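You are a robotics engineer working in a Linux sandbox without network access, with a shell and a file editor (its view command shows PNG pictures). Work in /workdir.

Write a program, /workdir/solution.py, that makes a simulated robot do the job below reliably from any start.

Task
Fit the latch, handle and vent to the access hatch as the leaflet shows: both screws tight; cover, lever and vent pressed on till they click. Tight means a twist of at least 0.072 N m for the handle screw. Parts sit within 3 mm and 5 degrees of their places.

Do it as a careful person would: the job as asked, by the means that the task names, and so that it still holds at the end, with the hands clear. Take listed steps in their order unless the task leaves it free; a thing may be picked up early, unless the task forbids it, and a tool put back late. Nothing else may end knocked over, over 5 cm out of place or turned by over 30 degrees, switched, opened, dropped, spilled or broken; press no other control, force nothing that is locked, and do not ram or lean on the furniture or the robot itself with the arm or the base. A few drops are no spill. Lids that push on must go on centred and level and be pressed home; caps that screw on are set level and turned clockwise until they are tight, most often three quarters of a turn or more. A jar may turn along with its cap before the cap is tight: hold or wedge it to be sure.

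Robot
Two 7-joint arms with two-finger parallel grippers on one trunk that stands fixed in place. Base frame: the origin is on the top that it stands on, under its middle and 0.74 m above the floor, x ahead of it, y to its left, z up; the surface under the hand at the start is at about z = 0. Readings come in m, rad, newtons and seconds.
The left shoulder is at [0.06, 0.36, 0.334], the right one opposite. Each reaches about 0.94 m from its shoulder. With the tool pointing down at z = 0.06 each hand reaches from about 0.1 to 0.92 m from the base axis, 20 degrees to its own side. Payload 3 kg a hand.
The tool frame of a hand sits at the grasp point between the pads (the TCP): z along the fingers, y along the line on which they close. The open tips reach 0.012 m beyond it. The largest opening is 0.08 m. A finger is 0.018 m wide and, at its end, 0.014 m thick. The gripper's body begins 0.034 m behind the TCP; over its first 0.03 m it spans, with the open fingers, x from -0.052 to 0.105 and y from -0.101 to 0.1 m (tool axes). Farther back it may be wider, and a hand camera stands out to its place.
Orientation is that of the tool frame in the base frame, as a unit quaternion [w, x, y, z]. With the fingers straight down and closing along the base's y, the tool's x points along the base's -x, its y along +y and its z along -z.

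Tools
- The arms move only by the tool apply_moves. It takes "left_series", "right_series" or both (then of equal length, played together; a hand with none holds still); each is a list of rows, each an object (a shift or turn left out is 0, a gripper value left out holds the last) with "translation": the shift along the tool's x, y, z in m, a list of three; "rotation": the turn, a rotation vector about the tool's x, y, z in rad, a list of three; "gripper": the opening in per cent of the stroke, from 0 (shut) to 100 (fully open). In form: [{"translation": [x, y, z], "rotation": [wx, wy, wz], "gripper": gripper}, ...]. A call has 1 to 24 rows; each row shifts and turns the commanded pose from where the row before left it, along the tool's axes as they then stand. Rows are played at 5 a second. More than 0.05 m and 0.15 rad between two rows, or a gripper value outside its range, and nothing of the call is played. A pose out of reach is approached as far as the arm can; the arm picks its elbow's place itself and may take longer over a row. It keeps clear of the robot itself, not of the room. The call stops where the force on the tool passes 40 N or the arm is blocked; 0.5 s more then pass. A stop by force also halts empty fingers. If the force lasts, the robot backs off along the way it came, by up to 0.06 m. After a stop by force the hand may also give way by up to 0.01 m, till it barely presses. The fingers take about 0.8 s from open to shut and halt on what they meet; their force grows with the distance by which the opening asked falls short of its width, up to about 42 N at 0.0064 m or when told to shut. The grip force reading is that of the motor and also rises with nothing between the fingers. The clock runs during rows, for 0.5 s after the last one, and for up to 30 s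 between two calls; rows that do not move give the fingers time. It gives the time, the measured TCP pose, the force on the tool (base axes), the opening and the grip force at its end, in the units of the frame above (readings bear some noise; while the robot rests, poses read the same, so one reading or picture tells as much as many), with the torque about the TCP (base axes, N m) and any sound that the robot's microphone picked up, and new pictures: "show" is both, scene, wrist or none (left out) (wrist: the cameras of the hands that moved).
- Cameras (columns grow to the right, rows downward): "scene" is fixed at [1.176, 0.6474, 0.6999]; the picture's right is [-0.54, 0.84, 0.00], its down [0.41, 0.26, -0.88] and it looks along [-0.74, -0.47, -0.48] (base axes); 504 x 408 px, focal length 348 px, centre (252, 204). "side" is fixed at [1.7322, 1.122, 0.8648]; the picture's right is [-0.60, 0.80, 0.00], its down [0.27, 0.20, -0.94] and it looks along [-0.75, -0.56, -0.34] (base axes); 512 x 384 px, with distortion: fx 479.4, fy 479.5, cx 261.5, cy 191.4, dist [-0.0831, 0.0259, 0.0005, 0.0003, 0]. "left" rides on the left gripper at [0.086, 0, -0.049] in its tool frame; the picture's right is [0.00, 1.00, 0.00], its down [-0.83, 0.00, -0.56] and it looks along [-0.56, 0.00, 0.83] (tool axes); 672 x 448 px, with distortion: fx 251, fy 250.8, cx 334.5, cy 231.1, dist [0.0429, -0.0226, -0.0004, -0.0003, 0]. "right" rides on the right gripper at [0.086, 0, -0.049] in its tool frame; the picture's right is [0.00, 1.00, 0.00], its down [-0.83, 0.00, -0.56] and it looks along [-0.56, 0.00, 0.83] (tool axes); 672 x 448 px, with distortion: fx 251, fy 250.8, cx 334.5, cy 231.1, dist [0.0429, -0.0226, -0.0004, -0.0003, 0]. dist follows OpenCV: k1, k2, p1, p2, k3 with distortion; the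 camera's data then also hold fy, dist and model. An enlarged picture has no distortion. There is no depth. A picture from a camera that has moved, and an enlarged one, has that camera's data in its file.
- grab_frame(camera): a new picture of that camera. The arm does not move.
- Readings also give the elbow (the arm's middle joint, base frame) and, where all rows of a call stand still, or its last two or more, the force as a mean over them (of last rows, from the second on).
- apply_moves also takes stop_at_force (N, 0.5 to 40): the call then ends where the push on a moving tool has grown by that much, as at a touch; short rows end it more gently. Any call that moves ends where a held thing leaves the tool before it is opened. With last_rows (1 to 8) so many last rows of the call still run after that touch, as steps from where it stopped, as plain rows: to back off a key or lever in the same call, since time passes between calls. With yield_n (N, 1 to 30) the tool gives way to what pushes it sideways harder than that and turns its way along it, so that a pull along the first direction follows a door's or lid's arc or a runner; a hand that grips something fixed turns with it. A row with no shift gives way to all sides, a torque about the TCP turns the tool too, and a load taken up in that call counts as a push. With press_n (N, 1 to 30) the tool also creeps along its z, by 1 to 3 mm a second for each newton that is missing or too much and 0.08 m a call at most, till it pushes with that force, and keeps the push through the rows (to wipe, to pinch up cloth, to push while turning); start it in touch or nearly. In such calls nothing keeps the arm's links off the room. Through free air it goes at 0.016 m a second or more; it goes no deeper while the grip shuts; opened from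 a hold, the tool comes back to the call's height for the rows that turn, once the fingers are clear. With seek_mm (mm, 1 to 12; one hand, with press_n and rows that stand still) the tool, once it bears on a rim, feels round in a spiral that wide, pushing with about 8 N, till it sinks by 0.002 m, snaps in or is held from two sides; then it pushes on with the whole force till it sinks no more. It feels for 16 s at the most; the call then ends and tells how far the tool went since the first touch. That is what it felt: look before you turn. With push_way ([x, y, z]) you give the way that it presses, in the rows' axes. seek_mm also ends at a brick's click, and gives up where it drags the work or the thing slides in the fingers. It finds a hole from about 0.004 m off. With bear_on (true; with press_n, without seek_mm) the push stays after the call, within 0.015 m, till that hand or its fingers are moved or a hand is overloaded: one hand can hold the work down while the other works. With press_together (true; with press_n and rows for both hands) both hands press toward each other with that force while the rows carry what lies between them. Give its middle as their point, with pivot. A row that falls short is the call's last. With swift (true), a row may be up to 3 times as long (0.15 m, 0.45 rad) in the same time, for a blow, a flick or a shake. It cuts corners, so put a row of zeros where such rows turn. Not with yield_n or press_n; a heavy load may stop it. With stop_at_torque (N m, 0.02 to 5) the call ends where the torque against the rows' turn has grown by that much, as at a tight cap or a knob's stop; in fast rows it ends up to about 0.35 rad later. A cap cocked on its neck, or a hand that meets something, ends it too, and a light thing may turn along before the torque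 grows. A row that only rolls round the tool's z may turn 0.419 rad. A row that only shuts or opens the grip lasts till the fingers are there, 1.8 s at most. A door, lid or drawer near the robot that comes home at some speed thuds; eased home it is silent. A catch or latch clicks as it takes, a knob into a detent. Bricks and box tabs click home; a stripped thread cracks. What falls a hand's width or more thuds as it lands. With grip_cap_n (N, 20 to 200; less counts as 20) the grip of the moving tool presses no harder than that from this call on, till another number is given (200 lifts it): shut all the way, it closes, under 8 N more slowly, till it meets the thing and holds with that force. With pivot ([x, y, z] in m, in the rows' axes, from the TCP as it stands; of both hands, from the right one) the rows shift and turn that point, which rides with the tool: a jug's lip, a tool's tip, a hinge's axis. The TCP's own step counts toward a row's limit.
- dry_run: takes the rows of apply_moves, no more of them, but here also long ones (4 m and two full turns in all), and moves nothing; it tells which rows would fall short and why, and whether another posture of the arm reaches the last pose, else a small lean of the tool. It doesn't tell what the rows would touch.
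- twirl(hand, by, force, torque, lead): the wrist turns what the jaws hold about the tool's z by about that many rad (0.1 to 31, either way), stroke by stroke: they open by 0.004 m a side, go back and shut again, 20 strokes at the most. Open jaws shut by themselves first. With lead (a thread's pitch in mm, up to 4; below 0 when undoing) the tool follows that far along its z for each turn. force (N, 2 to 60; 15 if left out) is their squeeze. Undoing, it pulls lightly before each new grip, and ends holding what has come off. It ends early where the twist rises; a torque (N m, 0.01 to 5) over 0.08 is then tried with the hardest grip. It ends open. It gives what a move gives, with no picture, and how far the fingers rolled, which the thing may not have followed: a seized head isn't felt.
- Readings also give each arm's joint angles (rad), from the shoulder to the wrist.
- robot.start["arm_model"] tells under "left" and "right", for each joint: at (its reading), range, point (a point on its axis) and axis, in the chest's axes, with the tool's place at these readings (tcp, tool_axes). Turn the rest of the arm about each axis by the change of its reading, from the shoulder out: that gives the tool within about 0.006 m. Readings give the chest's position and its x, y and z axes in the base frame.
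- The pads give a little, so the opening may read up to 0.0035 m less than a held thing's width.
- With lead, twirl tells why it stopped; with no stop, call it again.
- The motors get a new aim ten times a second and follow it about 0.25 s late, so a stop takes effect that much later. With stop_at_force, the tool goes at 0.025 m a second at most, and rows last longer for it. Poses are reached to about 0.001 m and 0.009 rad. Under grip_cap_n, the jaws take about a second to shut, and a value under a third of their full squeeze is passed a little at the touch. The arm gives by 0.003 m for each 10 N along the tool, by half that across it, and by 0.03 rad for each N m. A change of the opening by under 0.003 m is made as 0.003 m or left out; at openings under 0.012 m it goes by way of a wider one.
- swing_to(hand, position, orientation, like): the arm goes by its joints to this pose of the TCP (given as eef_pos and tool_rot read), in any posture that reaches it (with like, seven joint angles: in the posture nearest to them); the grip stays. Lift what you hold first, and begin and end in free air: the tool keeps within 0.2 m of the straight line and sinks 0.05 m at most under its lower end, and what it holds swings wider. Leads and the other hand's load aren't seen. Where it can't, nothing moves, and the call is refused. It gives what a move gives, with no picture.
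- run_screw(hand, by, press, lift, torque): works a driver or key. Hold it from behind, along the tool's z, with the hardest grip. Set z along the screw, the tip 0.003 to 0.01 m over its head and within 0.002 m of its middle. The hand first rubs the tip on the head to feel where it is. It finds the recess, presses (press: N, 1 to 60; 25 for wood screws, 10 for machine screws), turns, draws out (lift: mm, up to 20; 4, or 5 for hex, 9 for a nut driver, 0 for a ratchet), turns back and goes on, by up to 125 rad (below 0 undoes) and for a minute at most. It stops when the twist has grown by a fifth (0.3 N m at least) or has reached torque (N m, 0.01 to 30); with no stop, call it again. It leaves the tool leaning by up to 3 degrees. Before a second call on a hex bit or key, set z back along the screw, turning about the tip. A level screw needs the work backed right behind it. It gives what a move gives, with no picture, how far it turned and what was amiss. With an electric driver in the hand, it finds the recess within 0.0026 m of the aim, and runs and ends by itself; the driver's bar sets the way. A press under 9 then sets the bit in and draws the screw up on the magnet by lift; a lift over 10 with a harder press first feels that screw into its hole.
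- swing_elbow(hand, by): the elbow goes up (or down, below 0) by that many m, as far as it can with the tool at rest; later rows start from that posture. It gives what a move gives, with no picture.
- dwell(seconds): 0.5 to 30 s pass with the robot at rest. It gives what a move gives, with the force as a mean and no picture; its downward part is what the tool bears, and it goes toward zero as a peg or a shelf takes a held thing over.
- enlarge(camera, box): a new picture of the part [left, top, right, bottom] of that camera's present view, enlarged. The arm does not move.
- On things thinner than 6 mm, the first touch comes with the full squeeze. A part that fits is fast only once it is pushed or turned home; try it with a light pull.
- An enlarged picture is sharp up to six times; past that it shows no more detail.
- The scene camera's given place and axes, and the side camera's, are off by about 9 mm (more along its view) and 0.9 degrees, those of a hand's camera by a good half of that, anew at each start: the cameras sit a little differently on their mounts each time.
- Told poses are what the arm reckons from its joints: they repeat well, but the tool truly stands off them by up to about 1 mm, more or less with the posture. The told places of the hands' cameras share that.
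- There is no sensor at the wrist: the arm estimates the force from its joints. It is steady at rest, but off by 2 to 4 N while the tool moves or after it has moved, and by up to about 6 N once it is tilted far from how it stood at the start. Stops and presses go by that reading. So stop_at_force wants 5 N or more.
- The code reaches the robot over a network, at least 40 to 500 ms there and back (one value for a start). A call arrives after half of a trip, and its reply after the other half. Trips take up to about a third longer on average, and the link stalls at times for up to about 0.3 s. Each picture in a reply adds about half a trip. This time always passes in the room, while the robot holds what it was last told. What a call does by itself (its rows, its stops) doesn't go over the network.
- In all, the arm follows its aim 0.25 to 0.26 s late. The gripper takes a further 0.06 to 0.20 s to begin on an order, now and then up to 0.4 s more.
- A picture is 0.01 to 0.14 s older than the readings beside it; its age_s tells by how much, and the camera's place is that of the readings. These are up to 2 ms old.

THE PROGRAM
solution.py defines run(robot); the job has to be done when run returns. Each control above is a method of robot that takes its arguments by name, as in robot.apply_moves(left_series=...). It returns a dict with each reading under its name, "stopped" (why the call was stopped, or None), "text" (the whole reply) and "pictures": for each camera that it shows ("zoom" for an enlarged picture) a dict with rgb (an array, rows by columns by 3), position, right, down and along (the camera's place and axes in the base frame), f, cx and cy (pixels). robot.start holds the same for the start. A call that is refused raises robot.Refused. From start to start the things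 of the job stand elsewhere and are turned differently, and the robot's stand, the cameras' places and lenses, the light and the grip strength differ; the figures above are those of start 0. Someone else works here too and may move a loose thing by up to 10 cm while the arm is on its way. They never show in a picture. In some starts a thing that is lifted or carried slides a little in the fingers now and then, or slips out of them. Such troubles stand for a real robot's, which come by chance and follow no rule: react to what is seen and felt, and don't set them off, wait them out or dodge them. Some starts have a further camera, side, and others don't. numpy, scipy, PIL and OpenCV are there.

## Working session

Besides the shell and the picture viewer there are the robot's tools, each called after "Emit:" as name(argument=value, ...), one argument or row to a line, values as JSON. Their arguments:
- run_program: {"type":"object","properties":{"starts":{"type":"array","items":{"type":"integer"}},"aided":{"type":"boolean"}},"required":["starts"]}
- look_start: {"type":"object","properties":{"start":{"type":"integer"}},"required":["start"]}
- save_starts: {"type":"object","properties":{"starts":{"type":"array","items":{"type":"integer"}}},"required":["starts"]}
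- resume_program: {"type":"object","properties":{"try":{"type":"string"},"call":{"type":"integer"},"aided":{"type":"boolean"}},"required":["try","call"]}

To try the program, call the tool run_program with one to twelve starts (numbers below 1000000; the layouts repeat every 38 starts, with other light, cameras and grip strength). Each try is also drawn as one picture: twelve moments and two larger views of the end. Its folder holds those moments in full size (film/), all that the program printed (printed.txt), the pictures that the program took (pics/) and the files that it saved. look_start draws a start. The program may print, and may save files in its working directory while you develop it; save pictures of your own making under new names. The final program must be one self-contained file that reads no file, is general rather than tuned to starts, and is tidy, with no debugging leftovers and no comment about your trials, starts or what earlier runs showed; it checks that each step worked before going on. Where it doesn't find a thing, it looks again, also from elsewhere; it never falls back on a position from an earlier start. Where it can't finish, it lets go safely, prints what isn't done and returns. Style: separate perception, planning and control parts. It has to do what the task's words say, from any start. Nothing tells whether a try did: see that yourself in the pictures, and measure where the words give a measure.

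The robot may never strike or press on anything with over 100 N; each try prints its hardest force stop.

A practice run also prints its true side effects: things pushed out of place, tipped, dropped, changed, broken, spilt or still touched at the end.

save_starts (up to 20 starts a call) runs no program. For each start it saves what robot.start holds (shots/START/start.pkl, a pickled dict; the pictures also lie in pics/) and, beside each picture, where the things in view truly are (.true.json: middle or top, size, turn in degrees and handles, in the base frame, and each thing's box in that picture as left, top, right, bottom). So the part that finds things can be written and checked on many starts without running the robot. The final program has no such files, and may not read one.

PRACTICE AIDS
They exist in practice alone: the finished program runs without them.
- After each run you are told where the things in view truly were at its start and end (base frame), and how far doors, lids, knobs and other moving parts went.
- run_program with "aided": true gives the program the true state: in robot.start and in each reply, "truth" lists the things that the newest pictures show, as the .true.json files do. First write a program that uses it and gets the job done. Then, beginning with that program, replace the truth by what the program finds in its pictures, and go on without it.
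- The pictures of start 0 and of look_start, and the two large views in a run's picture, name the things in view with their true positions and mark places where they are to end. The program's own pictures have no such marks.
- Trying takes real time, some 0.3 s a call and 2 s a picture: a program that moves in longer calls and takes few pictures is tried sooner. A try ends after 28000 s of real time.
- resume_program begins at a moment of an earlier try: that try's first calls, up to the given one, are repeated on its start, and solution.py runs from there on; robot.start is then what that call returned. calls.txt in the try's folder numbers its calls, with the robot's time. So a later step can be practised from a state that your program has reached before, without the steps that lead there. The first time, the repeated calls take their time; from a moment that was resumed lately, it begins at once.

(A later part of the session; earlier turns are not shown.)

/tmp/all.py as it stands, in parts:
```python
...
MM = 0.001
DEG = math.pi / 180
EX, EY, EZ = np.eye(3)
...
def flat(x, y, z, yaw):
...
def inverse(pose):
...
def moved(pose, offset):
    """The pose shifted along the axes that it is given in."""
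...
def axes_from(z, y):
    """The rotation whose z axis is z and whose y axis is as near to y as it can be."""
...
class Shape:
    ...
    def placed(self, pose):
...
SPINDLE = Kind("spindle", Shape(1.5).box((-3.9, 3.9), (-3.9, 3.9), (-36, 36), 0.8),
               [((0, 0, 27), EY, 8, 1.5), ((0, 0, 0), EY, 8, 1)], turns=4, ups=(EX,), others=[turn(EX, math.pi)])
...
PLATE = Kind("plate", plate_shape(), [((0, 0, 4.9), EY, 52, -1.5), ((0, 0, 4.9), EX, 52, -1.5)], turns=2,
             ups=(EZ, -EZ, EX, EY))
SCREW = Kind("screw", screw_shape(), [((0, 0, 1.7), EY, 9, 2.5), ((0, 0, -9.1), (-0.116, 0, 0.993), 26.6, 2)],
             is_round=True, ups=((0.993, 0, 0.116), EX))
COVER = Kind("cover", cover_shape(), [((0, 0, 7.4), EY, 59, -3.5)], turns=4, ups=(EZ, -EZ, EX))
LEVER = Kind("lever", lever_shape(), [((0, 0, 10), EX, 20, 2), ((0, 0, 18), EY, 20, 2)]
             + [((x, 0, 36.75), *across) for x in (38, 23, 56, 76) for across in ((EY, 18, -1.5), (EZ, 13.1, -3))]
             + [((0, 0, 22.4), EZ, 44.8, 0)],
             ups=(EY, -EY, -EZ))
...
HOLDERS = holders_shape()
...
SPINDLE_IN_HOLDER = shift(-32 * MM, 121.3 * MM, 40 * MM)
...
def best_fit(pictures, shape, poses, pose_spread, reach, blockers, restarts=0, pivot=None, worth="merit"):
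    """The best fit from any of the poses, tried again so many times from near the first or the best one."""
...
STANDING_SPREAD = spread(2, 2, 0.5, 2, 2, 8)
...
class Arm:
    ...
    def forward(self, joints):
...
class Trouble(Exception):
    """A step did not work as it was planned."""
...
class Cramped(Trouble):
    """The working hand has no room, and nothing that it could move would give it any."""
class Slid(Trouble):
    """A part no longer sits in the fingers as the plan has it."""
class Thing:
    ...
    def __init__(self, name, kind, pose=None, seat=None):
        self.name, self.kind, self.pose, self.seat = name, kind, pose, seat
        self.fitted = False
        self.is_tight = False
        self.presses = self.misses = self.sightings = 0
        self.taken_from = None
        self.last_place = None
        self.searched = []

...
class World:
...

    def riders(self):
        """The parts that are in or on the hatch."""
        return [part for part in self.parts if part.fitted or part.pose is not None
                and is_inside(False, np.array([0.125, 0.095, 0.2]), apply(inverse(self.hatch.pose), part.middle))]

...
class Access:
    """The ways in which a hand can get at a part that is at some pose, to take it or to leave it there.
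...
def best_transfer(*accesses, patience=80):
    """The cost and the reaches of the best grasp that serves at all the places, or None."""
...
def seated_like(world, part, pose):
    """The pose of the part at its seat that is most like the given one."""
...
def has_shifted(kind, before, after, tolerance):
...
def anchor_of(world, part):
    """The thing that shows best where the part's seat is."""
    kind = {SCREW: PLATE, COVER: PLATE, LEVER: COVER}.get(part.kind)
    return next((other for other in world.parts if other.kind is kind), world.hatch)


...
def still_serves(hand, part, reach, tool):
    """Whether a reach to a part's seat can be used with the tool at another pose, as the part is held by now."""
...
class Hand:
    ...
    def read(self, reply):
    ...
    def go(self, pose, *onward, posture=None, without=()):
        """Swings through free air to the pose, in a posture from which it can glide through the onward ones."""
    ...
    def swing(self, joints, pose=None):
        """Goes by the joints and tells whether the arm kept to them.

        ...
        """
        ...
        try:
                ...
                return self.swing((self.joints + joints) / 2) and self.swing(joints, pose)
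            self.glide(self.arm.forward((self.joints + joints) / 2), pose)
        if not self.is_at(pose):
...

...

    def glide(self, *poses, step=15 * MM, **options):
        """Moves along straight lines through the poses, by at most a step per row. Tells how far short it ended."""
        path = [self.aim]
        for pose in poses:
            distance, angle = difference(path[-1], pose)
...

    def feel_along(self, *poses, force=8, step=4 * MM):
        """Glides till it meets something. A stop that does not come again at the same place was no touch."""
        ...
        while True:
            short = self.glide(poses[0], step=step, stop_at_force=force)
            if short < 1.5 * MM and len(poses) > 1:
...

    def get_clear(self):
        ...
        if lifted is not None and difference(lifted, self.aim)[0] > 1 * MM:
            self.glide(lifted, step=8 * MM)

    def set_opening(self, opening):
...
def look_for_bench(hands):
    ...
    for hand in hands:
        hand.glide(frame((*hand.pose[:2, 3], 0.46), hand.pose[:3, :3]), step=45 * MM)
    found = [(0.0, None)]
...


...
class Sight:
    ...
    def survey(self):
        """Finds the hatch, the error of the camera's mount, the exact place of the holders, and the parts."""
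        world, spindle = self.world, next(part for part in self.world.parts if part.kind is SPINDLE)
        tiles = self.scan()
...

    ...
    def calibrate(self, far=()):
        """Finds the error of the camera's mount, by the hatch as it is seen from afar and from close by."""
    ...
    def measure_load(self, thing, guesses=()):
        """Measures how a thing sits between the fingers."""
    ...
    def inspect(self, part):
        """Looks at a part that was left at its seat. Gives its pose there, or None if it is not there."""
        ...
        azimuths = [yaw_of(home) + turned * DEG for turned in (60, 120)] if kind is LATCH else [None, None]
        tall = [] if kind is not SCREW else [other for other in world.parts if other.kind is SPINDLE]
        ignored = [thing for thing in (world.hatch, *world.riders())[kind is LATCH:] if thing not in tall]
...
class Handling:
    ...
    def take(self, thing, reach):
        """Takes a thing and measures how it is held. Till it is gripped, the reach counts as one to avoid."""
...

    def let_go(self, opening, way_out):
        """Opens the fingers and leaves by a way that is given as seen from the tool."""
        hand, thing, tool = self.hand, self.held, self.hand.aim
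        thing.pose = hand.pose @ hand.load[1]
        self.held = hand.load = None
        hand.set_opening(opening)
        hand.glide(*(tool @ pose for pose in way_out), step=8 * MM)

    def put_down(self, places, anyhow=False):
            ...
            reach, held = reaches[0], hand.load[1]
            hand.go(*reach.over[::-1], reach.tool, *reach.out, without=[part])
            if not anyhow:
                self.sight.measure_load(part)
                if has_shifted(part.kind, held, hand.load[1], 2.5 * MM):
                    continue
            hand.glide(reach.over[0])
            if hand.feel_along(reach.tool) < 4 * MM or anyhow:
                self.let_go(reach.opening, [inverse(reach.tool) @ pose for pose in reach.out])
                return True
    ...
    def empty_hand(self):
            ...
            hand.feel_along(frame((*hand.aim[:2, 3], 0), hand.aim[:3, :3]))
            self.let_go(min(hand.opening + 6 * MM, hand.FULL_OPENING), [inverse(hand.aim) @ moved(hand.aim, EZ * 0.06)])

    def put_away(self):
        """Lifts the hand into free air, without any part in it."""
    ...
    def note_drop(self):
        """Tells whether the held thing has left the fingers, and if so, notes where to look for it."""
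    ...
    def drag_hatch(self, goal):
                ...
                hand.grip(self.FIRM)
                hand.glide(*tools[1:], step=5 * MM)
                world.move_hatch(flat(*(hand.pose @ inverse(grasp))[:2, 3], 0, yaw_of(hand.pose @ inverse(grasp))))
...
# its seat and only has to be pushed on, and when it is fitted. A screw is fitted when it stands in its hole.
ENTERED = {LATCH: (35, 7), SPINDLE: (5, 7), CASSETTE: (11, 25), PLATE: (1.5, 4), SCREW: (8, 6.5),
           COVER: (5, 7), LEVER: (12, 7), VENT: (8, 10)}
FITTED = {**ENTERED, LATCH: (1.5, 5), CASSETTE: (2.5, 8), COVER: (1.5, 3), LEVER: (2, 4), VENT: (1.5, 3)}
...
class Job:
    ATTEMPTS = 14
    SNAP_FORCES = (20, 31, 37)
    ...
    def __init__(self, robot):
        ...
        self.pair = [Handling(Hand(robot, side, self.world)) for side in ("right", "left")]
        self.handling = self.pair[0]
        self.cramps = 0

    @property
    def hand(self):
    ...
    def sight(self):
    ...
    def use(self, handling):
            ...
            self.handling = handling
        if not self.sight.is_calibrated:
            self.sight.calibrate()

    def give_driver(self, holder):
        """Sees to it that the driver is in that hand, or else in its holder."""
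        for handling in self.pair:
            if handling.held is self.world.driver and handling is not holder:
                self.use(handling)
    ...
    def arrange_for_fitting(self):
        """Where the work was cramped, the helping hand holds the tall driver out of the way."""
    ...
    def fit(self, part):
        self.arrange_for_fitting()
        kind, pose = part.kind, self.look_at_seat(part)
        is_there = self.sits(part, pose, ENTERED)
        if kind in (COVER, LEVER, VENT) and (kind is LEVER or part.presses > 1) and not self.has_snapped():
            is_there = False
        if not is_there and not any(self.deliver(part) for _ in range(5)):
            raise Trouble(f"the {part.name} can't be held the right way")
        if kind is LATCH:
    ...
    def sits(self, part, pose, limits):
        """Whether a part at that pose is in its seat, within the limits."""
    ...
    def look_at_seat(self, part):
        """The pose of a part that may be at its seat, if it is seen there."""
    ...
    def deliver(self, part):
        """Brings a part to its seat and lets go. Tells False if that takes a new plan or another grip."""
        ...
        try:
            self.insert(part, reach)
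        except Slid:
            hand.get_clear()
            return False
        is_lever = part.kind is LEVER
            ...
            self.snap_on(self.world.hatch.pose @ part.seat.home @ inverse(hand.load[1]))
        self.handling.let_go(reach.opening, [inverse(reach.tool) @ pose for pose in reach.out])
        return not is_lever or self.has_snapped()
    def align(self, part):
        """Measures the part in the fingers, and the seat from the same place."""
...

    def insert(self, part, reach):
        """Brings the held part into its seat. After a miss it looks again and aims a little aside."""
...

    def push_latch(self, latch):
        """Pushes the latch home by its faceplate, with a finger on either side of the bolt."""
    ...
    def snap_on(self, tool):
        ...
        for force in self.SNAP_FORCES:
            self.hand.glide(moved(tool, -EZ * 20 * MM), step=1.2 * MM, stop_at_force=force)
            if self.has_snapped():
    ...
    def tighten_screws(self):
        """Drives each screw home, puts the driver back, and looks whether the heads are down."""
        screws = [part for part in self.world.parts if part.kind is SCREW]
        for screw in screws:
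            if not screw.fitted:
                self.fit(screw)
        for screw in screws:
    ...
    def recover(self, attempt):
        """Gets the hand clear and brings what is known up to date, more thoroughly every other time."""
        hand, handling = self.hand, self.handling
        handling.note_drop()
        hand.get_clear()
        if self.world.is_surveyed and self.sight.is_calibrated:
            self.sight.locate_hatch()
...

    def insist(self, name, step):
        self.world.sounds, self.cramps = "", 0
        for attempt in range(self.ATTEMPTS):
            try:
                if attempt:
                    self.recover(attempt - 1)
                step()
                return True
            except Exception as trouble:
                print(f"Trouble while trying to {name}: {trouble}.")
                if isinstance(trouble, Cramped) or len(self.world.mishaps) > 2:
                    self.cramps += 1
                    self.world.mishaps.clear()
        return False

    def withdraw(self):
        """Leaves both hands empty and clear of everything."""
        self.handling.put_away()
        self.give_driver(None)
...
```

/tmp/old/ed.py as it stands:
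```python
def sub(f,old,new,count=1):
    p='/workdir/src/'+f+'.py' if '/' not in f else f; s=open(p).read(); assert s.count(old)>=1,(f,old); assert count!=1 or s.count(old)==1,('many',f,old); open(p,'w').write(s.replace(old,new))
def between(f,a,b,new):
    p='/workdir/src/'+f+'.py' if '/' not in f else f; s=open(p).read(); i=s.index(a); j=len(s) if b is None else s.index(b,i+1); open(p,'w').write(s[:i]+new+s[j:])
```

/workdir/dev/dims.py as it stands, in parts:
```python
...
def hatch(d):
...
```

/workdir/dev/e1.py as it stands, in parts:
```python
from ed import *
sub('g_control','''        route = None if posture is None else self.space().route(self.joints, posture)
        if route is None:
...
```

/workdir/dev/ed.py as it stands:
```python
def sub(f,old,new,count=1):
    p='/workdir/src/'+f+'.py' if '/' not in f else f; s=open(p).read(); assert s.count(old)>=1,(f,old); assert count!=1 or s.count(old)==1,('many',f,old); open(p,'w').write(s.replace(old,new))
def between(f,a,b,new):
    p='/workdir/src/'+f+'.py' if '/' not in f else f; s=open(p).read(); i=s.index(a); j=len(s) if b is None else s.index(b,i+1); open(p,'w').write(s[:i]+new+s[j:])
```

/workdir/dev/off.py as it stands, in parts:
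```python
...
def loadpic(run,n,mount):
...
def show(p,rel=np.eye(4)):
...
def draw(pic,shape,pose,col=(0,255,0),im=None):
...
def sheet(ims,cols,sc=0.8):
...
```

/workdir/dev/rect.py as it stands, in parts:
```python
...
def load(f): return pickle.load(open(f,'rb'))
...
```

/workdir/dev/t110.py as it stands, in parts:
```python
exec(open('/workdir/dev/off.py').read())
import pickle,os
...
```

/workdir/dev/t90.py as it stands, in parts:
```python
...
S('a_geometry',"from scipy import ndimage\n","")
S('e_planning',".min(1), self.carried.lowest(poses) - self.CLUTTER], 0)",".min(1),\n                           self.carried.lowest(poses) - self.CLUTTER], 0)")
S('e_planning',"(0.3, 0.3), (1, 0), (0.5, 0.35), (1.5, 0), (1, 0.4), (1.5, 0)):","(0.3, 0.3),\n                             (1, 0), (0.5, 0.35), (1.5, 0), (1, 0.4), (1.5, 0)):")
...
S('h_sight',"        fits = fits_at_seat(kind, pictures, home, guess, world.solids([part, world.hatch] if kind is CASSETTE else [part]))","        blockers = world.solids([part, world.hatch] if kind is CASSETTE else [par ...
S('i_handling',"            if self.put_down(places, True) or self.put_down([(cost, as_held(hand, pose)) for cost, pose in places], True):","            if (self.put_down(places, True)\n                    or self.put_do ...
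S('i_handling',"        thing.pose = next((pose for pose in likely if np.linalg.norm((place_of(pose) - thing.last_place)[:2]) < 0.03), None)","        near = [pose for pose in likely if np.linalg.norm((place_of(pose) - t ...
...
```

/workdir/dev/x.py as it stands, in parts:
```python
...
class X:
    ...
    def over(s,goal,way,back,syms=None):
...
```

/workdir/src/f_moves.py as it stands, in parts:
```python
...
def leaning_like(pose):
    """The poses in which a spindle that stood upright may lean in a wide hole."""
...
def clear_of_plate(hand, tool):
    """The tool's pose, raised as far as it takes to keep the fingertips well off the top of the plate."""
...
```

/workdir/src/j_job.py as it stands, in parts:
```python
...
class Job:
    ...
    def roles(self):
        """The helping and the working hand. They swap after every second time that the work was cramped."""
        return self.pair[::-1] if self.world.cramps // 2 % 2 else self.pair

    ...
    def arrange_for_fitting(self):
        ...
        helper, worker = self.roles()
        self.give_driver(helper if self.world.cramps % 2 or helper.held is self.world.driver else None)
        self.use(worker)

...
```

```bash
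cd /workdir; cat > /tmp/e2.py <<'E'
import sys; sys.path.insert(0,'/workdir/dev')
from ed import *
sub('g_control','''    def glide(self, *poses, step=15 * MM, **options):
        """Moves along straight lines through the poses, by at most a step per row. Tells how far short it ended."""
        path = [self.aim]
''','''    def glide(self, *poses, step=8 * MM, force=30):
        """Moves along straight lines through the poses, by at most a step per row. Tells how far short it ended.

        With a force to stop at, the tool goes so slowly that it can't strike anything hard.
        """
        path, options = [self.aim], {"stop_at_force": force} if force else {}
''')
sub('g_control','self.glide(self.arm.forward((self.joints + joints) / 2), pose)','self.glide(self.arm.forward((self.joints + joints) / 2), pose, step=15 * MM, force=None)')
sub('g_control','step=step, stop_at_force=force)','step=step, force=force)')
sub('g_control','self.glide(lifted, step=8 * MM)','self.glide(lifted)')
sub('h_sight','step=45 * MM)','step=45 * MM, force=None)')
sub('i_handling',', step=8 * MM)',')',3)
sub('i_handling','hand.glide(*tools[1:], step=5 * MM)','hand.glide(*tools[1:], step=5 * MM, force=None)')
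sub('j_job','step=1.2 * MM, stop_at_force=force)','step=1.2 * MM, force=force)')

sub('e_planning','''        self.fitted = False
        self.is_tight = False
''','''        self.fitted = self.is_tight = False
''')
sub('e_planning','''    def riders(self):
''','''    def all_of(self, kind):
        return [part for part in self.parts if part.kind is kind]

    def riders(self):
''')
sub('h_sight','world, spindle = self.world, next(part for part in self.world.parts if part.kind is SPINDLE)','world, spindle = self.world, self.world.all_of(SPINDLE)[0]')
sub('h_sight','tall = [] if kind is not SCREW else [other for other in world.parts if other.kind is SPINDLE]','tall = world.all_of(SPINDLE) if kind is SCREW else []')
sub('f_moves','''    kind = {SCREW: PLATE, COVER: PLATE, LEVER: COVER}.get(part.kind)
    return next((other for other in world.parts if other.kind is kind), world.hatch)
''','''    kind = {SCREW: PLATE, COVER: PLATE, LEVER: COVER}.get(part.kind)
    return world.all_of(kind)[0] if kind else world.hatch
''')
sub('j_job','PLATE: (1.5, 4)','PLATE: (1.6, 4)')
sub('j_job','ATTEMPTS = 14','ATTEMPTS = 18')
sub('j_job','''        self.handling = self.pair[0]

''','''        self.handling = self.pair[0]
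        self.has_helper, self.is_plate_in_doubt = True, False

''')
sub('j_job','return self.pair[::-1] if self.world.cramps // 2 % 2 else self.pair','return self.pair[::-1] if self.has_helper and self.world.cramps // 2 % 2 else self.pair')
sub('j_job','''        if not self.sight.is_calibrated:
            self.sight.calibrate()
''','''        try:
            if not self.sight.is_calibrated:
                self.sight.calibrate()
        except Unreachable:
            self.has_helper = False
            raise Trouble("the other hand is too far away to help")
''')
sub('j_job','''        self.give_driver(helper if self.world.cramps % 2 or helper.held is self.world.driver else None)
''','''        is_needed = self.has_helper and self.world.cramps % 2 or helper.held is self.world.driver
        self.give_driver(helper if is_needed else None)
''')
sub('j_job','''        self.arrange_for_fitting()
        kind, pose = part.kind, self.look_at_seat(part)
''','''        self.arrange_for_fitting()
        if part.kind is SCREW:
            self.see_to_plate()
        kind, pose = part.kind, self.look_at_seat(part)
''')
sub('j_job','''        if not is_there and not any(self.deliver(part) for _ in range(5)):
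''','''        if not is_there and kind is PLATE and pose is not None:
            self.square_up(part)
        elif not is_there and not any(self.deliver(part) for _ in range(5)):
''')
sub('j_job','''        try:
            self.insert(part, reach)
        except Slid:
''','''        hand.go(*reach.over[::-1], reach.tool, *reach.out, without=[part])
        try:
            self.insert(part, reach, part.seat.way)
        except Slid:
''')
between('j_job','    def insert(self','    def push_latch','''    def insert(self, part, reach, last_stretch):
        """Brings the held part into its seat. After a miss it looks again and aims a little aside."""
        hand, world, is_screw = self.hand, self.world, part.kind is SCREW
        reach = reach._replace(held=hand.load[1])
        goal = inverse(world.hatch.pose) @ reach.tool @ reach.held
        way = world.hatch.pose[:3, :3] @ last_stretch
        across = axes_from(way, EY if abs(way[2]) else EZ)[:, :2] * MM
        # A screw is in its hole well before the fingertips touch the plate.
        leeway = 3.5 * MM if is_screw else 1.5 * MM

        def aim():
            self.align(part)
            tool = world.hatch.pose @ goal @ inverse(hand.load[1])
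            tool = clear_of_plate(hand, tool) if is_screw else tool
            if not still_serves(hand, part, reach, tool):
                raise Slid(f"the {part.name} has slid in the fingers")
            end = moved(tool, across @ self.AIMS[part.misses % len(self.AIMS)])
            hand.glide(moved(end, -way))
            return moved(end, -way), end

        aim()
        for _ in range(4 if is_screw else len(self.AIMS)):
            (start, end), held = aim(), hand.load[1]
            is_in = hand.feel_along(end, step=3 * MM) < leeway or self.sits(part, hand.pose @ held, ENTERED)
            if is_in and is_screw:
                # A screw that misses its hole swings in the fingers without any force to speak of.
                hand.glide(start, step=4 * MM)
                self.sight.measure_load(part)
                is_in = not has_shifted(SCREW, held, hand.load[1], 3 * MM) and hand.feel_along(end, step=3 * MM) < leeway
            if is_in:
                return
            part.misses += 1
            hand.glide(start)
        self.handling.put_away()
        raise Trouble(f"the {part.name} does not go into its seat")

    def square_up(self, plate):
        """Sets a plate that is askew on the spindle into its recess. It is hardly lifted, so screws stay in it."""
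        hand = self.hand
        transfer = best_transfer(Access(hand, PLATE, plate.pose, 8 * MM, [plate]))
        if not transfer:
            raise Cramped(f"the hand can't get at the {plate.name}")
        reach = transfer[1]
        self.handling.take(plate, reach._replace(over=[moved(reach.tool, EZ * 2 * MM)]))
        home = seated_like(self.world, plate, hand.pose @ hand.load[1])
        self.insert(plate, reach._replace(tool=home @ inverse(hand.load[1])), -4 * MM * EZ)
        self.handling.let_go(reach)

    def see_to_plate(self):
        """After trouble, makes sure that the plate has not been lifted out of its recess."""
        plate, screws = self.world.all_of(PLATE)[0], self.world.all_of(SCREW)
        if not self.is_plate_in_doubt or all(screw.is_tight for screw in screws):
            return
        self.arrange_for_fitting()
        if not plate.fitted or not self.sits(plate, self.sight.inspect(plate), FITTED):
            for part in (plate, *screws):
                part.fitted = part.is_tight = False
            if self.handling.held is not plate:
                self.handling.put_away()
            self.fit(plate)
        self.is_plate_in_doubt = False

''')
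sub('j_job','self.handling.let_go(reach.opening, [inverse(reach.tool) @ pose for pose in reach.out])','self.handling.let_go(reach)',2)
sub('i_handling','self.let_go(reach.opening, [inverse(reach.tool) @ pose for pose in reach.out])','self.let_go(reach)')
sub('i_handling','''    def let_go(self, opening, way_out):
        """Opens the fingers and leaves by a way that is given as seen from the tool."""
        hand, thing, tool = self.hand, self.held, self.hand.aim
        thing.pose = hand.pose @ hand.load[1]
        self.held = hand.load = None
        hand.set_opening(opening)
        hand.glide(*(tool @ pose for pose in way_out))
''','''    def let_go(self, reach=None):
        """Opens the fingers and leaves as the reach does, or else straight up."""
        hand, thing, tool = self.hand, self.held, self.hand.aim
        thing.pose = hand.pose @ hand.load[1]
        self.held = hand.load = None
        hand.set_opening(reach.opening if reach else hand.opening + 6 * MM)
        hand.glide(*(tool @ inverse(reach.tool) @ np.array(reach.out) if reach else [moved(tool, EZ * 0.06)]))
''')
sub('i_handling','''            self.let_go(min(hand.opening + 6 * MM, hand.FULL_OPENING), [inverse(hand.aim) @ moved(hand.aim, EZ * 0.06)])
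''','''            self.let_go()
''')
sub('j_job','''        screws = [part for part in self.world.parts if part.kind is SCREW]
        for screw in screws:
            if not screw.fitted:
''','''        screws = self.world.all_of(SCREW)
        self.see_to_plate()
        for screw in screws:
            if not screw.fitted:
''')
sub('j_job','''        hand, handling = self.hand, self.handling
        handling.note_drop()
''','''        hand, handling = self.hand, self.handling
        self.is_plate_in_doubt = True
        handling.note_drop()
''')
between('j_job','    def insist(','    def withdraw','''    def insist(self, name, step):
        """Tries a step till it is done. The work counts as cramped when there is no room, or no way, to go on."""
        world, dead_ends = self.world, 0
        world.sounds, world.cramps, self.is_plate_in_doubt = "", 0, False
        for attempt in range(self.ATTEMPTS):
            try:
                if attempt:
                    self.recover(attempt - 1)
                step()
                return True
            except Exception as trouble:
                print(f"Trouble while trying to {name}: {trouble}.")
                dead_ends = dead_ends + 1 if isinstance(trouble, Unreachable) else 0
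                if isinstance(trouble, Cramped) or dead_ends > 1 or len(world.mishaps) > 2:
                    world.cramps, world.mishaps, dead_ends = world.cramps + 1, [], 0
        return False

''')
E
python /tmp/e2.py; cat src/*.py > /tmp/all.py; python -m pyflakes /tmp/all.py 2>/dev/null | head; awk 'length>120 {print FILENAME": "FNR}' src/*.py; cat > dev/t113.py <<'E'
exec(open('/workdir/dev/off.py').read())
import time
R='051_start426'; m=np.load('/tmp/mount_%s.npy'%R)
P=[loadpic(R,k,m) for k in (115,119)]
bench=flat(.342,-.284,0,-45*DEG); pose=bench@SPINDLE_IN_HOLDER
bl=HOLDERS.placed(bench)
t=time.time(); a=best_fit(P,SPINDLE.shape,[pose],STANDING_SPREAD,4*MM,bl,8); t1=time.time()
b=best_fit(P,SPINDLE.shape,leaning_like(pose),LEANING_SPREAD,4*MM,bl,2)
print(a.merit,show(a.pose),b.merit,show(b.pose),t1-t,time.time()-t1)
sheet([draw(p,SPINDLE.shape,b.pose) for p in P],2)
E
python dev/t110.py 051_start426 0 0 0 2>&1 | tail -1; python dev/t113.py
```

```text
src/j_job.py: 181
ValueError: need at least one array to concatenate
0.2444531728033229 pos [ 404.7 -176.7   39.7] ypr [-45.2   1.2  -0.9] 0.6536082133743226 pos [ 399.7 -170.2   38.4] ypr [-40.3 -17.   -1.6] 0.11338067054748535 0.8263702392578125
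```

View /workdir/pics/m.png

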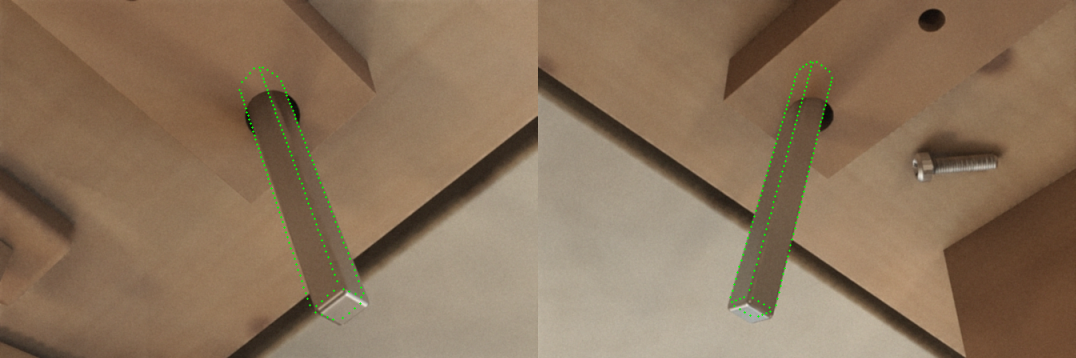

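```bash
cd /workdir && wc -l src/*.py && awk 'length>120 {print FILENAME": "FNR}' src/*.py && cat src/j_job.py
```

```text
   126 src/a_geometry.py
    99 src/b_models.py
   191 src/b_parts.py
   246 src/c_perception.py
   370 src/c_search.py
   110 src/d_kinematics.py
   314 src/e_planning.py
   240 src/f_choices.py
   360 src/f_moves.py
   168 src/g_control.py
   320 src/h_sight.py
   204 src/i_handling.py
   423 src/j_job.py
  3171 total
src/j_job.py: 181


# ======================================================================================
# The job
# ======================================================================================

# How many millimetres short of home a part may be, and how many degrees askew: once it has entered
# its seat and only has to be pushed on, and when it is fitted. A screw is fitted when it stands in its hole.
ENTERED = {LATCH: (35, 7), SPINDLE: (5, 7), CASSETTE: (11, 25), PLATE: (1.6, 4), SCREW: (8, 6.5),
           COVER: (5, 7), LEVER: (12, 7), VENT: (8, 10)}
FITTED = {**ENTERED, LATCH: (1.5, 5), CASSETTE: (2.5, 8), COVER: (1.5, 3), LEVER: (2, 4), VENT: (1.5, 3)}
SCREWED_DOWN = {SCREW: (2.5, 12)}


class Job:
    ATTEMPTS = 18
    SNAP_FORCES = (20, 31, 37)
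    SCREW_TORQUE = 0.12
    ROCK = 7 * DEG
    # How many millimetres aside a part is aimed, try by try.
    AIMS = np.array([(0, 0), (0, 0), (0.9, 0), (-0.9, 0), (0, 0.9), (0, -0.9),
                     (1.3, 1.3), (-1.3, -1.3), (1.3, -1.3), (-1.3, 1.3)])
    # For the parts that the fingertips press: the height to press at, and the opening to do it with.
    PRESSED = {CASSETTE: (11.5 * MM, 17 * MM), COVER: (14.8 * MM, 30 * MM), VENT: (20.7 * MM, 20 * MM)}

    def __init__(self, robot):
        self.robot, self.world = robot, World()
        self.pair = [Handling(Hand(robot, side, self.world)) for side in ("right", "left")]
        self.handling = self.pair[0]
        self.has_helper, self.is_plate_in_doubt = True, False

    @property
    def hand(self):
        return self.handling.hand

    @property
    def sight(self):
        return self.handling.sight

    def steps(self):
        fitting = [(f"fit the {part.name}", functools.partial(self.fit, part)) for part in self.world.parts]
        cover = [part.kind for part in self.world.parts].index(COVER)
        return [("find the hatch and the parts", self.get_ready), *fitting[:cover],
                ("tighten the screws", self.tighten_screws), *fitting[cover:]]

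    def get_ready(self):
        world = self.world
        world.bench = look_for_bench([handling.hand for handling in self.pair[::-1]])
        world.driver.pose = world.bench @ DRIVER_IN_HOLDER
        poses = [world.bench @ frame((x, y, 0.25), downward(0)) for x in (0, 0.25, 0.5) for y in (0, 0.1, 0.2)]
        self.pair.sort(key=lambda handling: sum(len(handling.hand.arm.postures(pose)) > 0 for pose in poses))
        idle, self.handling = self.pair
        idle.rest()
        self.sight.survey()

    # Sharing the work between the hands

    def roles(self):
        """The helping and the working hand. They swap after every second time that the work was cramped."""
        return self.pair[::-1] if self.has_helper and self.world.cramps // 2 % 2 else self.pair

    def use(self, handling):
        if handling is not self.handling:
            self.handling.rest()
            self.handling = handling
        try:
            if not self.sight.is_calibrated:
                self.sight.calibrate()
        except Unreachable:
            self.has_helper = False
            raise Trouble("the other hand is too far away to help")

    def give_driver(self, holder):
        """Sees to it that the driver is in that hand, or else in its holder."""
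        for handling in self.pair:
            if handling.held is self.world.driver and handling is not holder:
                self.use(handling)
                self.return_driver()
        if holder is not None and holder.held is not self.world.driver:
            self.use(holder)
            self.take_driver()

    def arrange_for_fitting(self):
        """Where the work was cramped, the helping hand holds the tall driver out of the way."""
        helper, worker = self.roles()
        is_needed = self.has_helper and self.world.cramps % 2 or helper.held is self.world.driver
        self.give_driver(helper if is_needed else None)
        self.use(worker)

    # Fitting a part

    def fit(self, part):
        self.arrange_for_fitting()
        if part.kind is SCREW:
            self.see_to_plate()
        kind, pose = part.kind, self.look_at_seat(part)
        is_there = self.sits(part, pose, ENTERED)
        if kind in (COVER, LEVER, VENT) and (kind is LEVER or part.presses > 1) and not self.has_snapped():
            is_there = False
        if not is_there and kind is PLATE and pose is not None:
            self.square_up(part)
        elif not is_there and not any(self.deliver(part) for _ in range(5)):
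            raise Trouble(f"the {part.name} can't be held the right way")
        if kind is LATCH:
            self.push_latch(part)
        elif kind in (COVER, VENT) or kind is CASSETTE and is_there and not self.sits(part, pose, FITTED):
            self.press(part)
        self.check(part)

    def has_snapped(self):
        return "snap" in self.world.sounds or "click" in self.world.sounds

    def sits(self, part, pose, limits):
        """Whether a part at that pose is in its seat, within the limits."""
        if pose is None:
            return False
        aside, out, angle = misfit(self.world, part, pose)
        return aside < 2.2 * MM and out < limits[part.kind][0] * MM and angle < limits[part.kind][1] * DEG

    def look_at_seat(self, part):
        """The pose of a part that may be at its seat, if it is seen there."""
        if part.taken_from is None or self.handling.held is part or not may_be_at_seat(self.world, part):
            return None
        part.pose = self.sight.inspect(part)
        part.last_place = place_of(self.world.hatch.pose @ part.seat.home) if part.pose is None else None
        return part.pose

    def deliver(self, part):
        """Brings a part to its seat and lets go. Tells False if that takes a new plan or another grip."""
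        hand, reach = self.hand, self.handling.fetch(part)
        self.world.sounds, part.presses = "", 0
        hand.go(*reach.over[::-1], reach.tool, *reach.out, without=[part])
        try:
            self.insert(part, reach, part.seat.way)
        except Slid:
            hand.get_clear()
            return False
        is_lever = part.kind is LEVER
        if is_lever and holds_neck(inverse(hand.load[1])) and self.sits(part, hand.pose @ hand.load[1], ENTERED):
            self.press_lever(part)
        self.handling.let_go(reach)
        return not is_lever or self.has_snapped()

    def align(self, part):
        """Measures the part in the fingers, and the seat from the same place."""
        world = self.world
        seat = apply(release_pose(world, part), part.kind.corners).mean(0)
        size = (-0.035, 0.035) if part.kind is SCREW else (-0.055, 0.055)
        self.sight.measure_load(part)
        picture = self.hand.zoom(level_points(frame(seat * (1, 1, 0)), size, size, HATCH_TOP))
        self.sight.refit_hatch([picture], seat, anchor_of(world, part))

    def insert(self, part, reach, last_stretch):
        """Brings the held part into its seat. After a miss it looks again and aims a little aside."""
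        hand, world, is_screw = self.hand, self.world, part.kind is SCREW
        reach = reach._replace(held=hand.load[1])
        goal = inverse(world.hatch.pose) @ reach.tool @ reach.held
        way = world.hatch.pose[:3, :3] @ last_stretch
        across = axes_from(way, EY if abs(way[2]) else EZ)[:, :2] * MM
        # A screw is in its hole well before the fingertips touch the plate.
        leeway = 3.5 * MM if is_screw else 1.5 * MM

        def aim():
            self.align(part)
            tool = world.hatch.pose @ goal @ inverse(hand.load[1])
            tool = clear_of_plate(hand, tool) if is_screw else tool
            if not still_serves(hand, part, reach, tool):
                raise Slid(f"the {part.name} has slid in the fingers")
            end = moved(tool, across @ self.AIMS[part.misses % len(self.AIMS)])
            hand.glide(moved(end, -way))
            return moved(end, -way), end

        aim()
        for _ in range(4 if is_screw else len(self.AIMS)):
            (start, end), held = aim(), hand.load[1]
            is_in = hand.feel_along(end, step=3 * MM) < leeway or self.sits(part, hand.pose @ held, ENTERED)
            if is_in and is_screw:
                # A screw that misses its hole swings in the fingers without any force to speak of.
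                hand.glide(start, step=4 * MM)
                self.sight.measure_load(part)
                is_in = not has_shifted(SCREW, held, hand.load[1], 3 * MM) and hand.feel_along(end, step=3 * MM) < leeway
            if is_in:
                return
            part.misses += 1
            hand.glide(start)
        self.handling.put_away()
        raise Trouble(f"the {part.name} does not go into its seat")

    def square_up(self, plate):
        """Sets a plate that is askew on the spindle into its recess. It is hardly lifted, so screws stay in it."""
        hand = self.hand
        transfer = best_transfer(Access(hand, PLATE, plate.pose, 8 * MM, [plate]))
        if not transfer:
            raise Cramped(f"the hand can't get at the {plate.name}")
        reach = transfer[1]
        self.handling.take(plate, reach._replace(over=[moved(reach.tool, EZ * 2 * MM)]))
        home = seated_like(self.world, plate, hand.pose @ hand.load[1])
        self.insert(plate, reach._replace(tool=home @ inverse(hand.load[1])), -4 * MM * EZ)
        self.handling.let_go(reach)

    def see_to_plate(self):
        """After trouble, makes sure that the plate has not been lifted out of its recess."""
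        plate, screws = self.world.all_of(PLATE)[0], self.world.all_of(SCREW)
        if not self.is_plate_in_doubt or all(screw.is_tight for screw in screws):
            return
        self.arrange_for_fitting()
        if not plate.fitted or not self.sits(plate, self.sight.inspect(plate), FITTED):
            for part in (plate, *screws):
                part.fitted = part.is_tight = False
            if self.handling.held is not plate:
                self.handling.put_away()
            self.fit(plate)
        self.is_plate_in_doubt = False

    def push_latch(self, latch):
        """Pushes the latch home by its faceplate, with a finger on either side of the bolt."""
        hand, world = self.hand, self.world
        home = world.hatch.pose @ latch.seat.home
        out = max((inverse(home) @ latch.pose)[1, 3], 0) + 8 * MM
        hand.set_opening(24 * MM)
        ends = [home @ frame((0, 69 * MM, 13.5 * MM), downward(yaw)) for yaw in (90 * DEG, -90 * DEG)]
        paths = [[moved(end, home[:3, 1] * out + EZ * 0.05), moved(end, home[:3, 1] * out), end] for end in ends]
        choices = cheapest(hand.space(without=[latch]), hand.joints, [(0, path) for path in paths], 2)
        above, before, end = hand.go_to_any(choices)
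        if hand.feel_along(before) < 2 * MM:
            hand.feel_along(end, step=3 * MM)
            latch.pose = home
        hand.glide(before, above)

    def snap_on(self, tool):
        """Pushes down past a pose of the tool, harder each time, till a part is heard to snap on."""
        for force in self.SNAP_FORCES:
            self.hand.glide(moved(tool, -EZ * 20 * MM), step=1.2 * MM, force=force)
            if self.has_snapped():
                break
        self.hand.glide(self.hand.pose)

    def press_lever(self, lever):
        """Presses the held lever on. First it is rocked to and fro, since the spindle has play and may stand turned."""
        hand, home = self.hand, self.world.hatch.pose @ lever.seat.home
        tools = [home @ turn(EZ, angle) @ inverse(home) @ hand.aim for angle in (self.ROCK, -self.ROCK, 0)]
        is_free = hand.space(without=self.world.riders()).hand_gaps(tools) > 0
        for tool in (*itertools.compress(tools[:2], is_free), tools[2]):
            hand.glide(tool, step=4 * MM)
        self.snap_on(home @ inverse(hand.load[1]))

    def press(self, part):
        """Presses a part down with the fingertips, one of them on its highest side."""
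        hand, world = self.hand, self.world
        height, opening = self.PRESSED[part.kind]
        top = world.hatch.pose @ part.seat.home @ shift(z=height + Grasps.TIP)
        hand.set_opening(opening)
        tools = [frame(place_of(top), downward(yaw_of(top) + yaw)) for yaw in np.arange(12) * 30 * DEG]
        room = hand.space(without=[part]).hand_gaps([moved(tool, EZ * 3 * MM) for tool in tools])
        options = [(10 * abs(tool[:3, 0] @ part.pose[:3, 2]), [moved(tool, EZ * 0.05), tool])
                   for tool, gap in zip(tools, room) if gap > 0.5 * MM]
        above, tool = hand.go_to_any(cheapest(hand.space(without=[part]), hand.joints, options, 3))
        part.presses += 1
        if part.kind is CASSETTE:
            hand.feel_along(tool, step=2 * MM)
        elif hand.feel_along(moved(tool, EZ * 2 * MM)) < 12 * MM:
            self.snap_on(tool)
        hand.glide(above)
        part.pose = seated_like(world, part, part.pose)

    def check(self, part):
        """Looks whether the part is at home in its seat."""
        pose = self.sight.inspect(part)
        if pose is None:
            raise Trouble(f"the {part.name} is not at its seat")
        part.pose = pose
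        if not self.sits(part, pose, FITTED):
            aside, out, angle = misfit(self.world, part, pose)
            raise Trouble(f"the {part.name} is {aside / MM:.1f} mm beside its seat, {out / MM:.1f} mm out of it "
                          f"and {angle / DEG:.0f} degrees askew")
        if part.kind in (COVER, LEVER, VENT) and not self.has_snapped():
            raise Trouble(f"the {part.name} was not heard to snap on")
        part.pose, part.fitted = pose if part.kind is SCREW else seated_like(self.world, part, pose), True

    # The screws

    def tighten_screws(self):
        """Drives each screw home, puts the driver back, and looks whether the heads are down."""
        screws = self.world.all_of(SCREW)
        self.see_to_plate()
        for screw in screws:
            if not screw.fitted:
                self.fit(screw)
        for screw in screws:
            if not screw.is_tight:
                self.drive(screw)
        self.give_driver(None)
        for screw in screws:
            pose = self.look_at_seat(screw)
            screw.fitted = self.sits(screw, pose, ENTERED)
            screw.is_tight = screw.is_tight and self.sits(screw, pose, SCREWED_DOWN)
        if not all(screw.is_tight for screw in screws):
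            raise Trouble("a screw is not tight")

    def take_driver(self):
        hand, driver = self.hand, self.world.driver
        upright = self.world.bench @ DRIVER_IN_HOLDER
        points = apply(upright, DRIVER.corners)
        pictures = self.sight.views(points[points[:, 2] > 0.08], 0.22, 45 * DEG, 2, without=[driver])
        fit = self.sight.match(driver, pictures, [upright @ turn(EZ, yaw * DEG) for yaw in range(-80, 81, 20)],
                               spread(2, 2, 0.5, 2, 2, 8), 4 * MM, 2)
        if fit.score < 0.55:
            raise Trouble("the driver is not in its holder")
        driver.pose = fit.pose
        from_behind = grasps_of(DRIVER).poses[:, 2, 2] < -0.999
        transfer = best_transfer(Access(hand, DRIVER, driver.pose, 20 * MM, [driver], -0.08 * EZ, wanted=from_behind))
        if not transfer:
            raise Cramped("the hand can't get at the driver")
        self.handling.take(driver, transfer[1])

    def drive(self, screw):
        """Sets the bit over a screw and runs it in, till the twist rises with the head down."""
        worker = self.roles()[1]
        self.give_driver(worker)
        self.use(worker)
        hand, world, driver = self.hand, self.world, self.world.driver

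        def tool_at(yaw, height):
            return flat(*apply(screw.pose, SCREW_TOP) + EZ * height, yaw) @ inverse(hand.load[1])

        head, solids = apply(screw.pose, SCREW.corners), world.solids([screw])
        options = []
        for yaw in np.arange(12) * 30 * DEG:
            poses = [tool_at(yaw, 0.04), tool_at(yaw, -0.015)]
            if hand.space().hand_gaps(poses).min() > 15 * MM:
                options.append((3 * hidden(head, place_of(poses[1] @ hand.TOLD_MOUNT), solids).mean(), poses))
        above = hand.go_to_any(cheapest(hand.space(), hand.joints, options, 3))[0]
        yaw = yaw_of(above @ hand.load[1])
        for height in (25 * MM, 14 * MM):
            self.sight.measure_load(driver)
            hand.glide(tool_at(yaw, height))
            if not self.sight.glance(screw, spread(1.5, 1.5, 0.3, 1, 1, 0), 0.55):
                hand.glide(above)
                screw.fitted = False
                raise Trouble(f"the {screw.name} is not where it was")
        hand.glide(tool_at(yaw, 5 * MM))
        reply = hand.read(self.robot.run_screw(hand=hand.side, by=120, press=10, lift=4, torque=self.SCREW_TORQUE))
        hand.aim, head_down = hand.pose, apply(world.hatch.pose @ screw.seat.home, SCREW_TOP)
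        is_down = place_of(hand.pose @ hand.load[1])[2] < head_down[2] - 1.5 * MM
        hand.glide(moved(hand.pose, EZ * 0.045))
        # The hatch may have turned along in the end.
        self.sight.locate_hatch()
        screw.is_tight = "twist has grown" in (reply["stopped"] or "") and is_down
        screw.fitted = screw.is_tight
        if not screw.is_tight:
            raise Trouble(f"the {screw.name} did not get tight")
        screw.pose = seated_like(world, screw, screw.pose)

    def return_driver(self):
        hand, world, driver = self.hand, self.world, self.world.driver
        self.sight.measure_load(driver)
        for yaw in (0, 12, -12, 22, -22, 45, -45, 90, -90, 135, -135, 180):
            upright = DRIVER_IN_HOLDER @ turn(EZ, yaw * DEG)
            transfer = plan_leaving(hand, driver, world.bench @ upright, -0.072 * EZ)
            if transfer:
                break
        else:
            raise Trouble("the driver can't be got to its holder")
        reach = transfer[1]
        hand.go(*reach.over[::-1], reach.tool, *reach.out, without=[driver])
        for x, y in 2 * MM * self.AIMS:
            self.sight.measure_load(driver)
            tool = world.bench @ shift(x, y) @ upright @ inverse(hand.load[1])
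            hand.glide(moved(tool, EZ * 0.072))
            if hand.feel_along(tool) < 4 * MM:
                return self.handling.let_go(reach)
            hand.glide(moved(tool, EZ * 0.075))
        raise Trouble("the driver does not go into its holder")

    # Going on after trouble

    def recover(self, attempt):
        """Gets the hand clear and brings what is known up to date, more thoroughly every other time."""
        hand, handling = self.hand, self.handling
        self.is_plate_in_doubt = True
        handling.note_drop()
        hand.get_clear()
        if self.world.is_surveyed and self.sight.is_calibrated:
            self.sight.locate_hatch()
            if attempt % 2 and handling.held is None:
                self.sight.review()
            elif attempt % 2 and handling.held is not self.world.driver:
                handling.empty_hand()

    def insist(self, name, step):
        """Tries a step till it is done. The work counts as cramped when there is no room, or no way, to go on."""
        world, dead_ends = self.world, 0
        world.sounds, world.cramps, self.is_plate_in_doubt = "", 0, False
        for attempt in range(self.ATTEMPTS):
            try:
                if attempt:
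                    self.recover(attempt - 1)
                step()
                return True
            except Exception as trouble:
                print(f"Trouble while trying to {name}: {trouble}.")
                dead_ends = dead_ends + 1 if isinstance(trouble, Unreachable) else 0
                if isinstance(trouble, Cramped) or dead_ends > 1 or len(world.mishaps) > 2:
                    world.cramps, world.mishaps, dead_ends = world.cramps + 1, [], 0
        return False

    def withdraw(self):
        """Leaves both hands empty and clear of everything."""
        self.handling.put_away()
        self.give_driver(None)
        self.hand.get_clear()

    def run(self):
        steps = self.steps()
        while steps and self.insist(*steps[0]):
            steps.pop(0)
        if not self.insist("put everything down", self.withdraw):
            steps.append(("put everything down", self.withdraw))
        print("Not done: " + ", ".join(name for name, _ in steps) + "." if steps else "Done.")


def run(robot):
    Job(robot).run()
```

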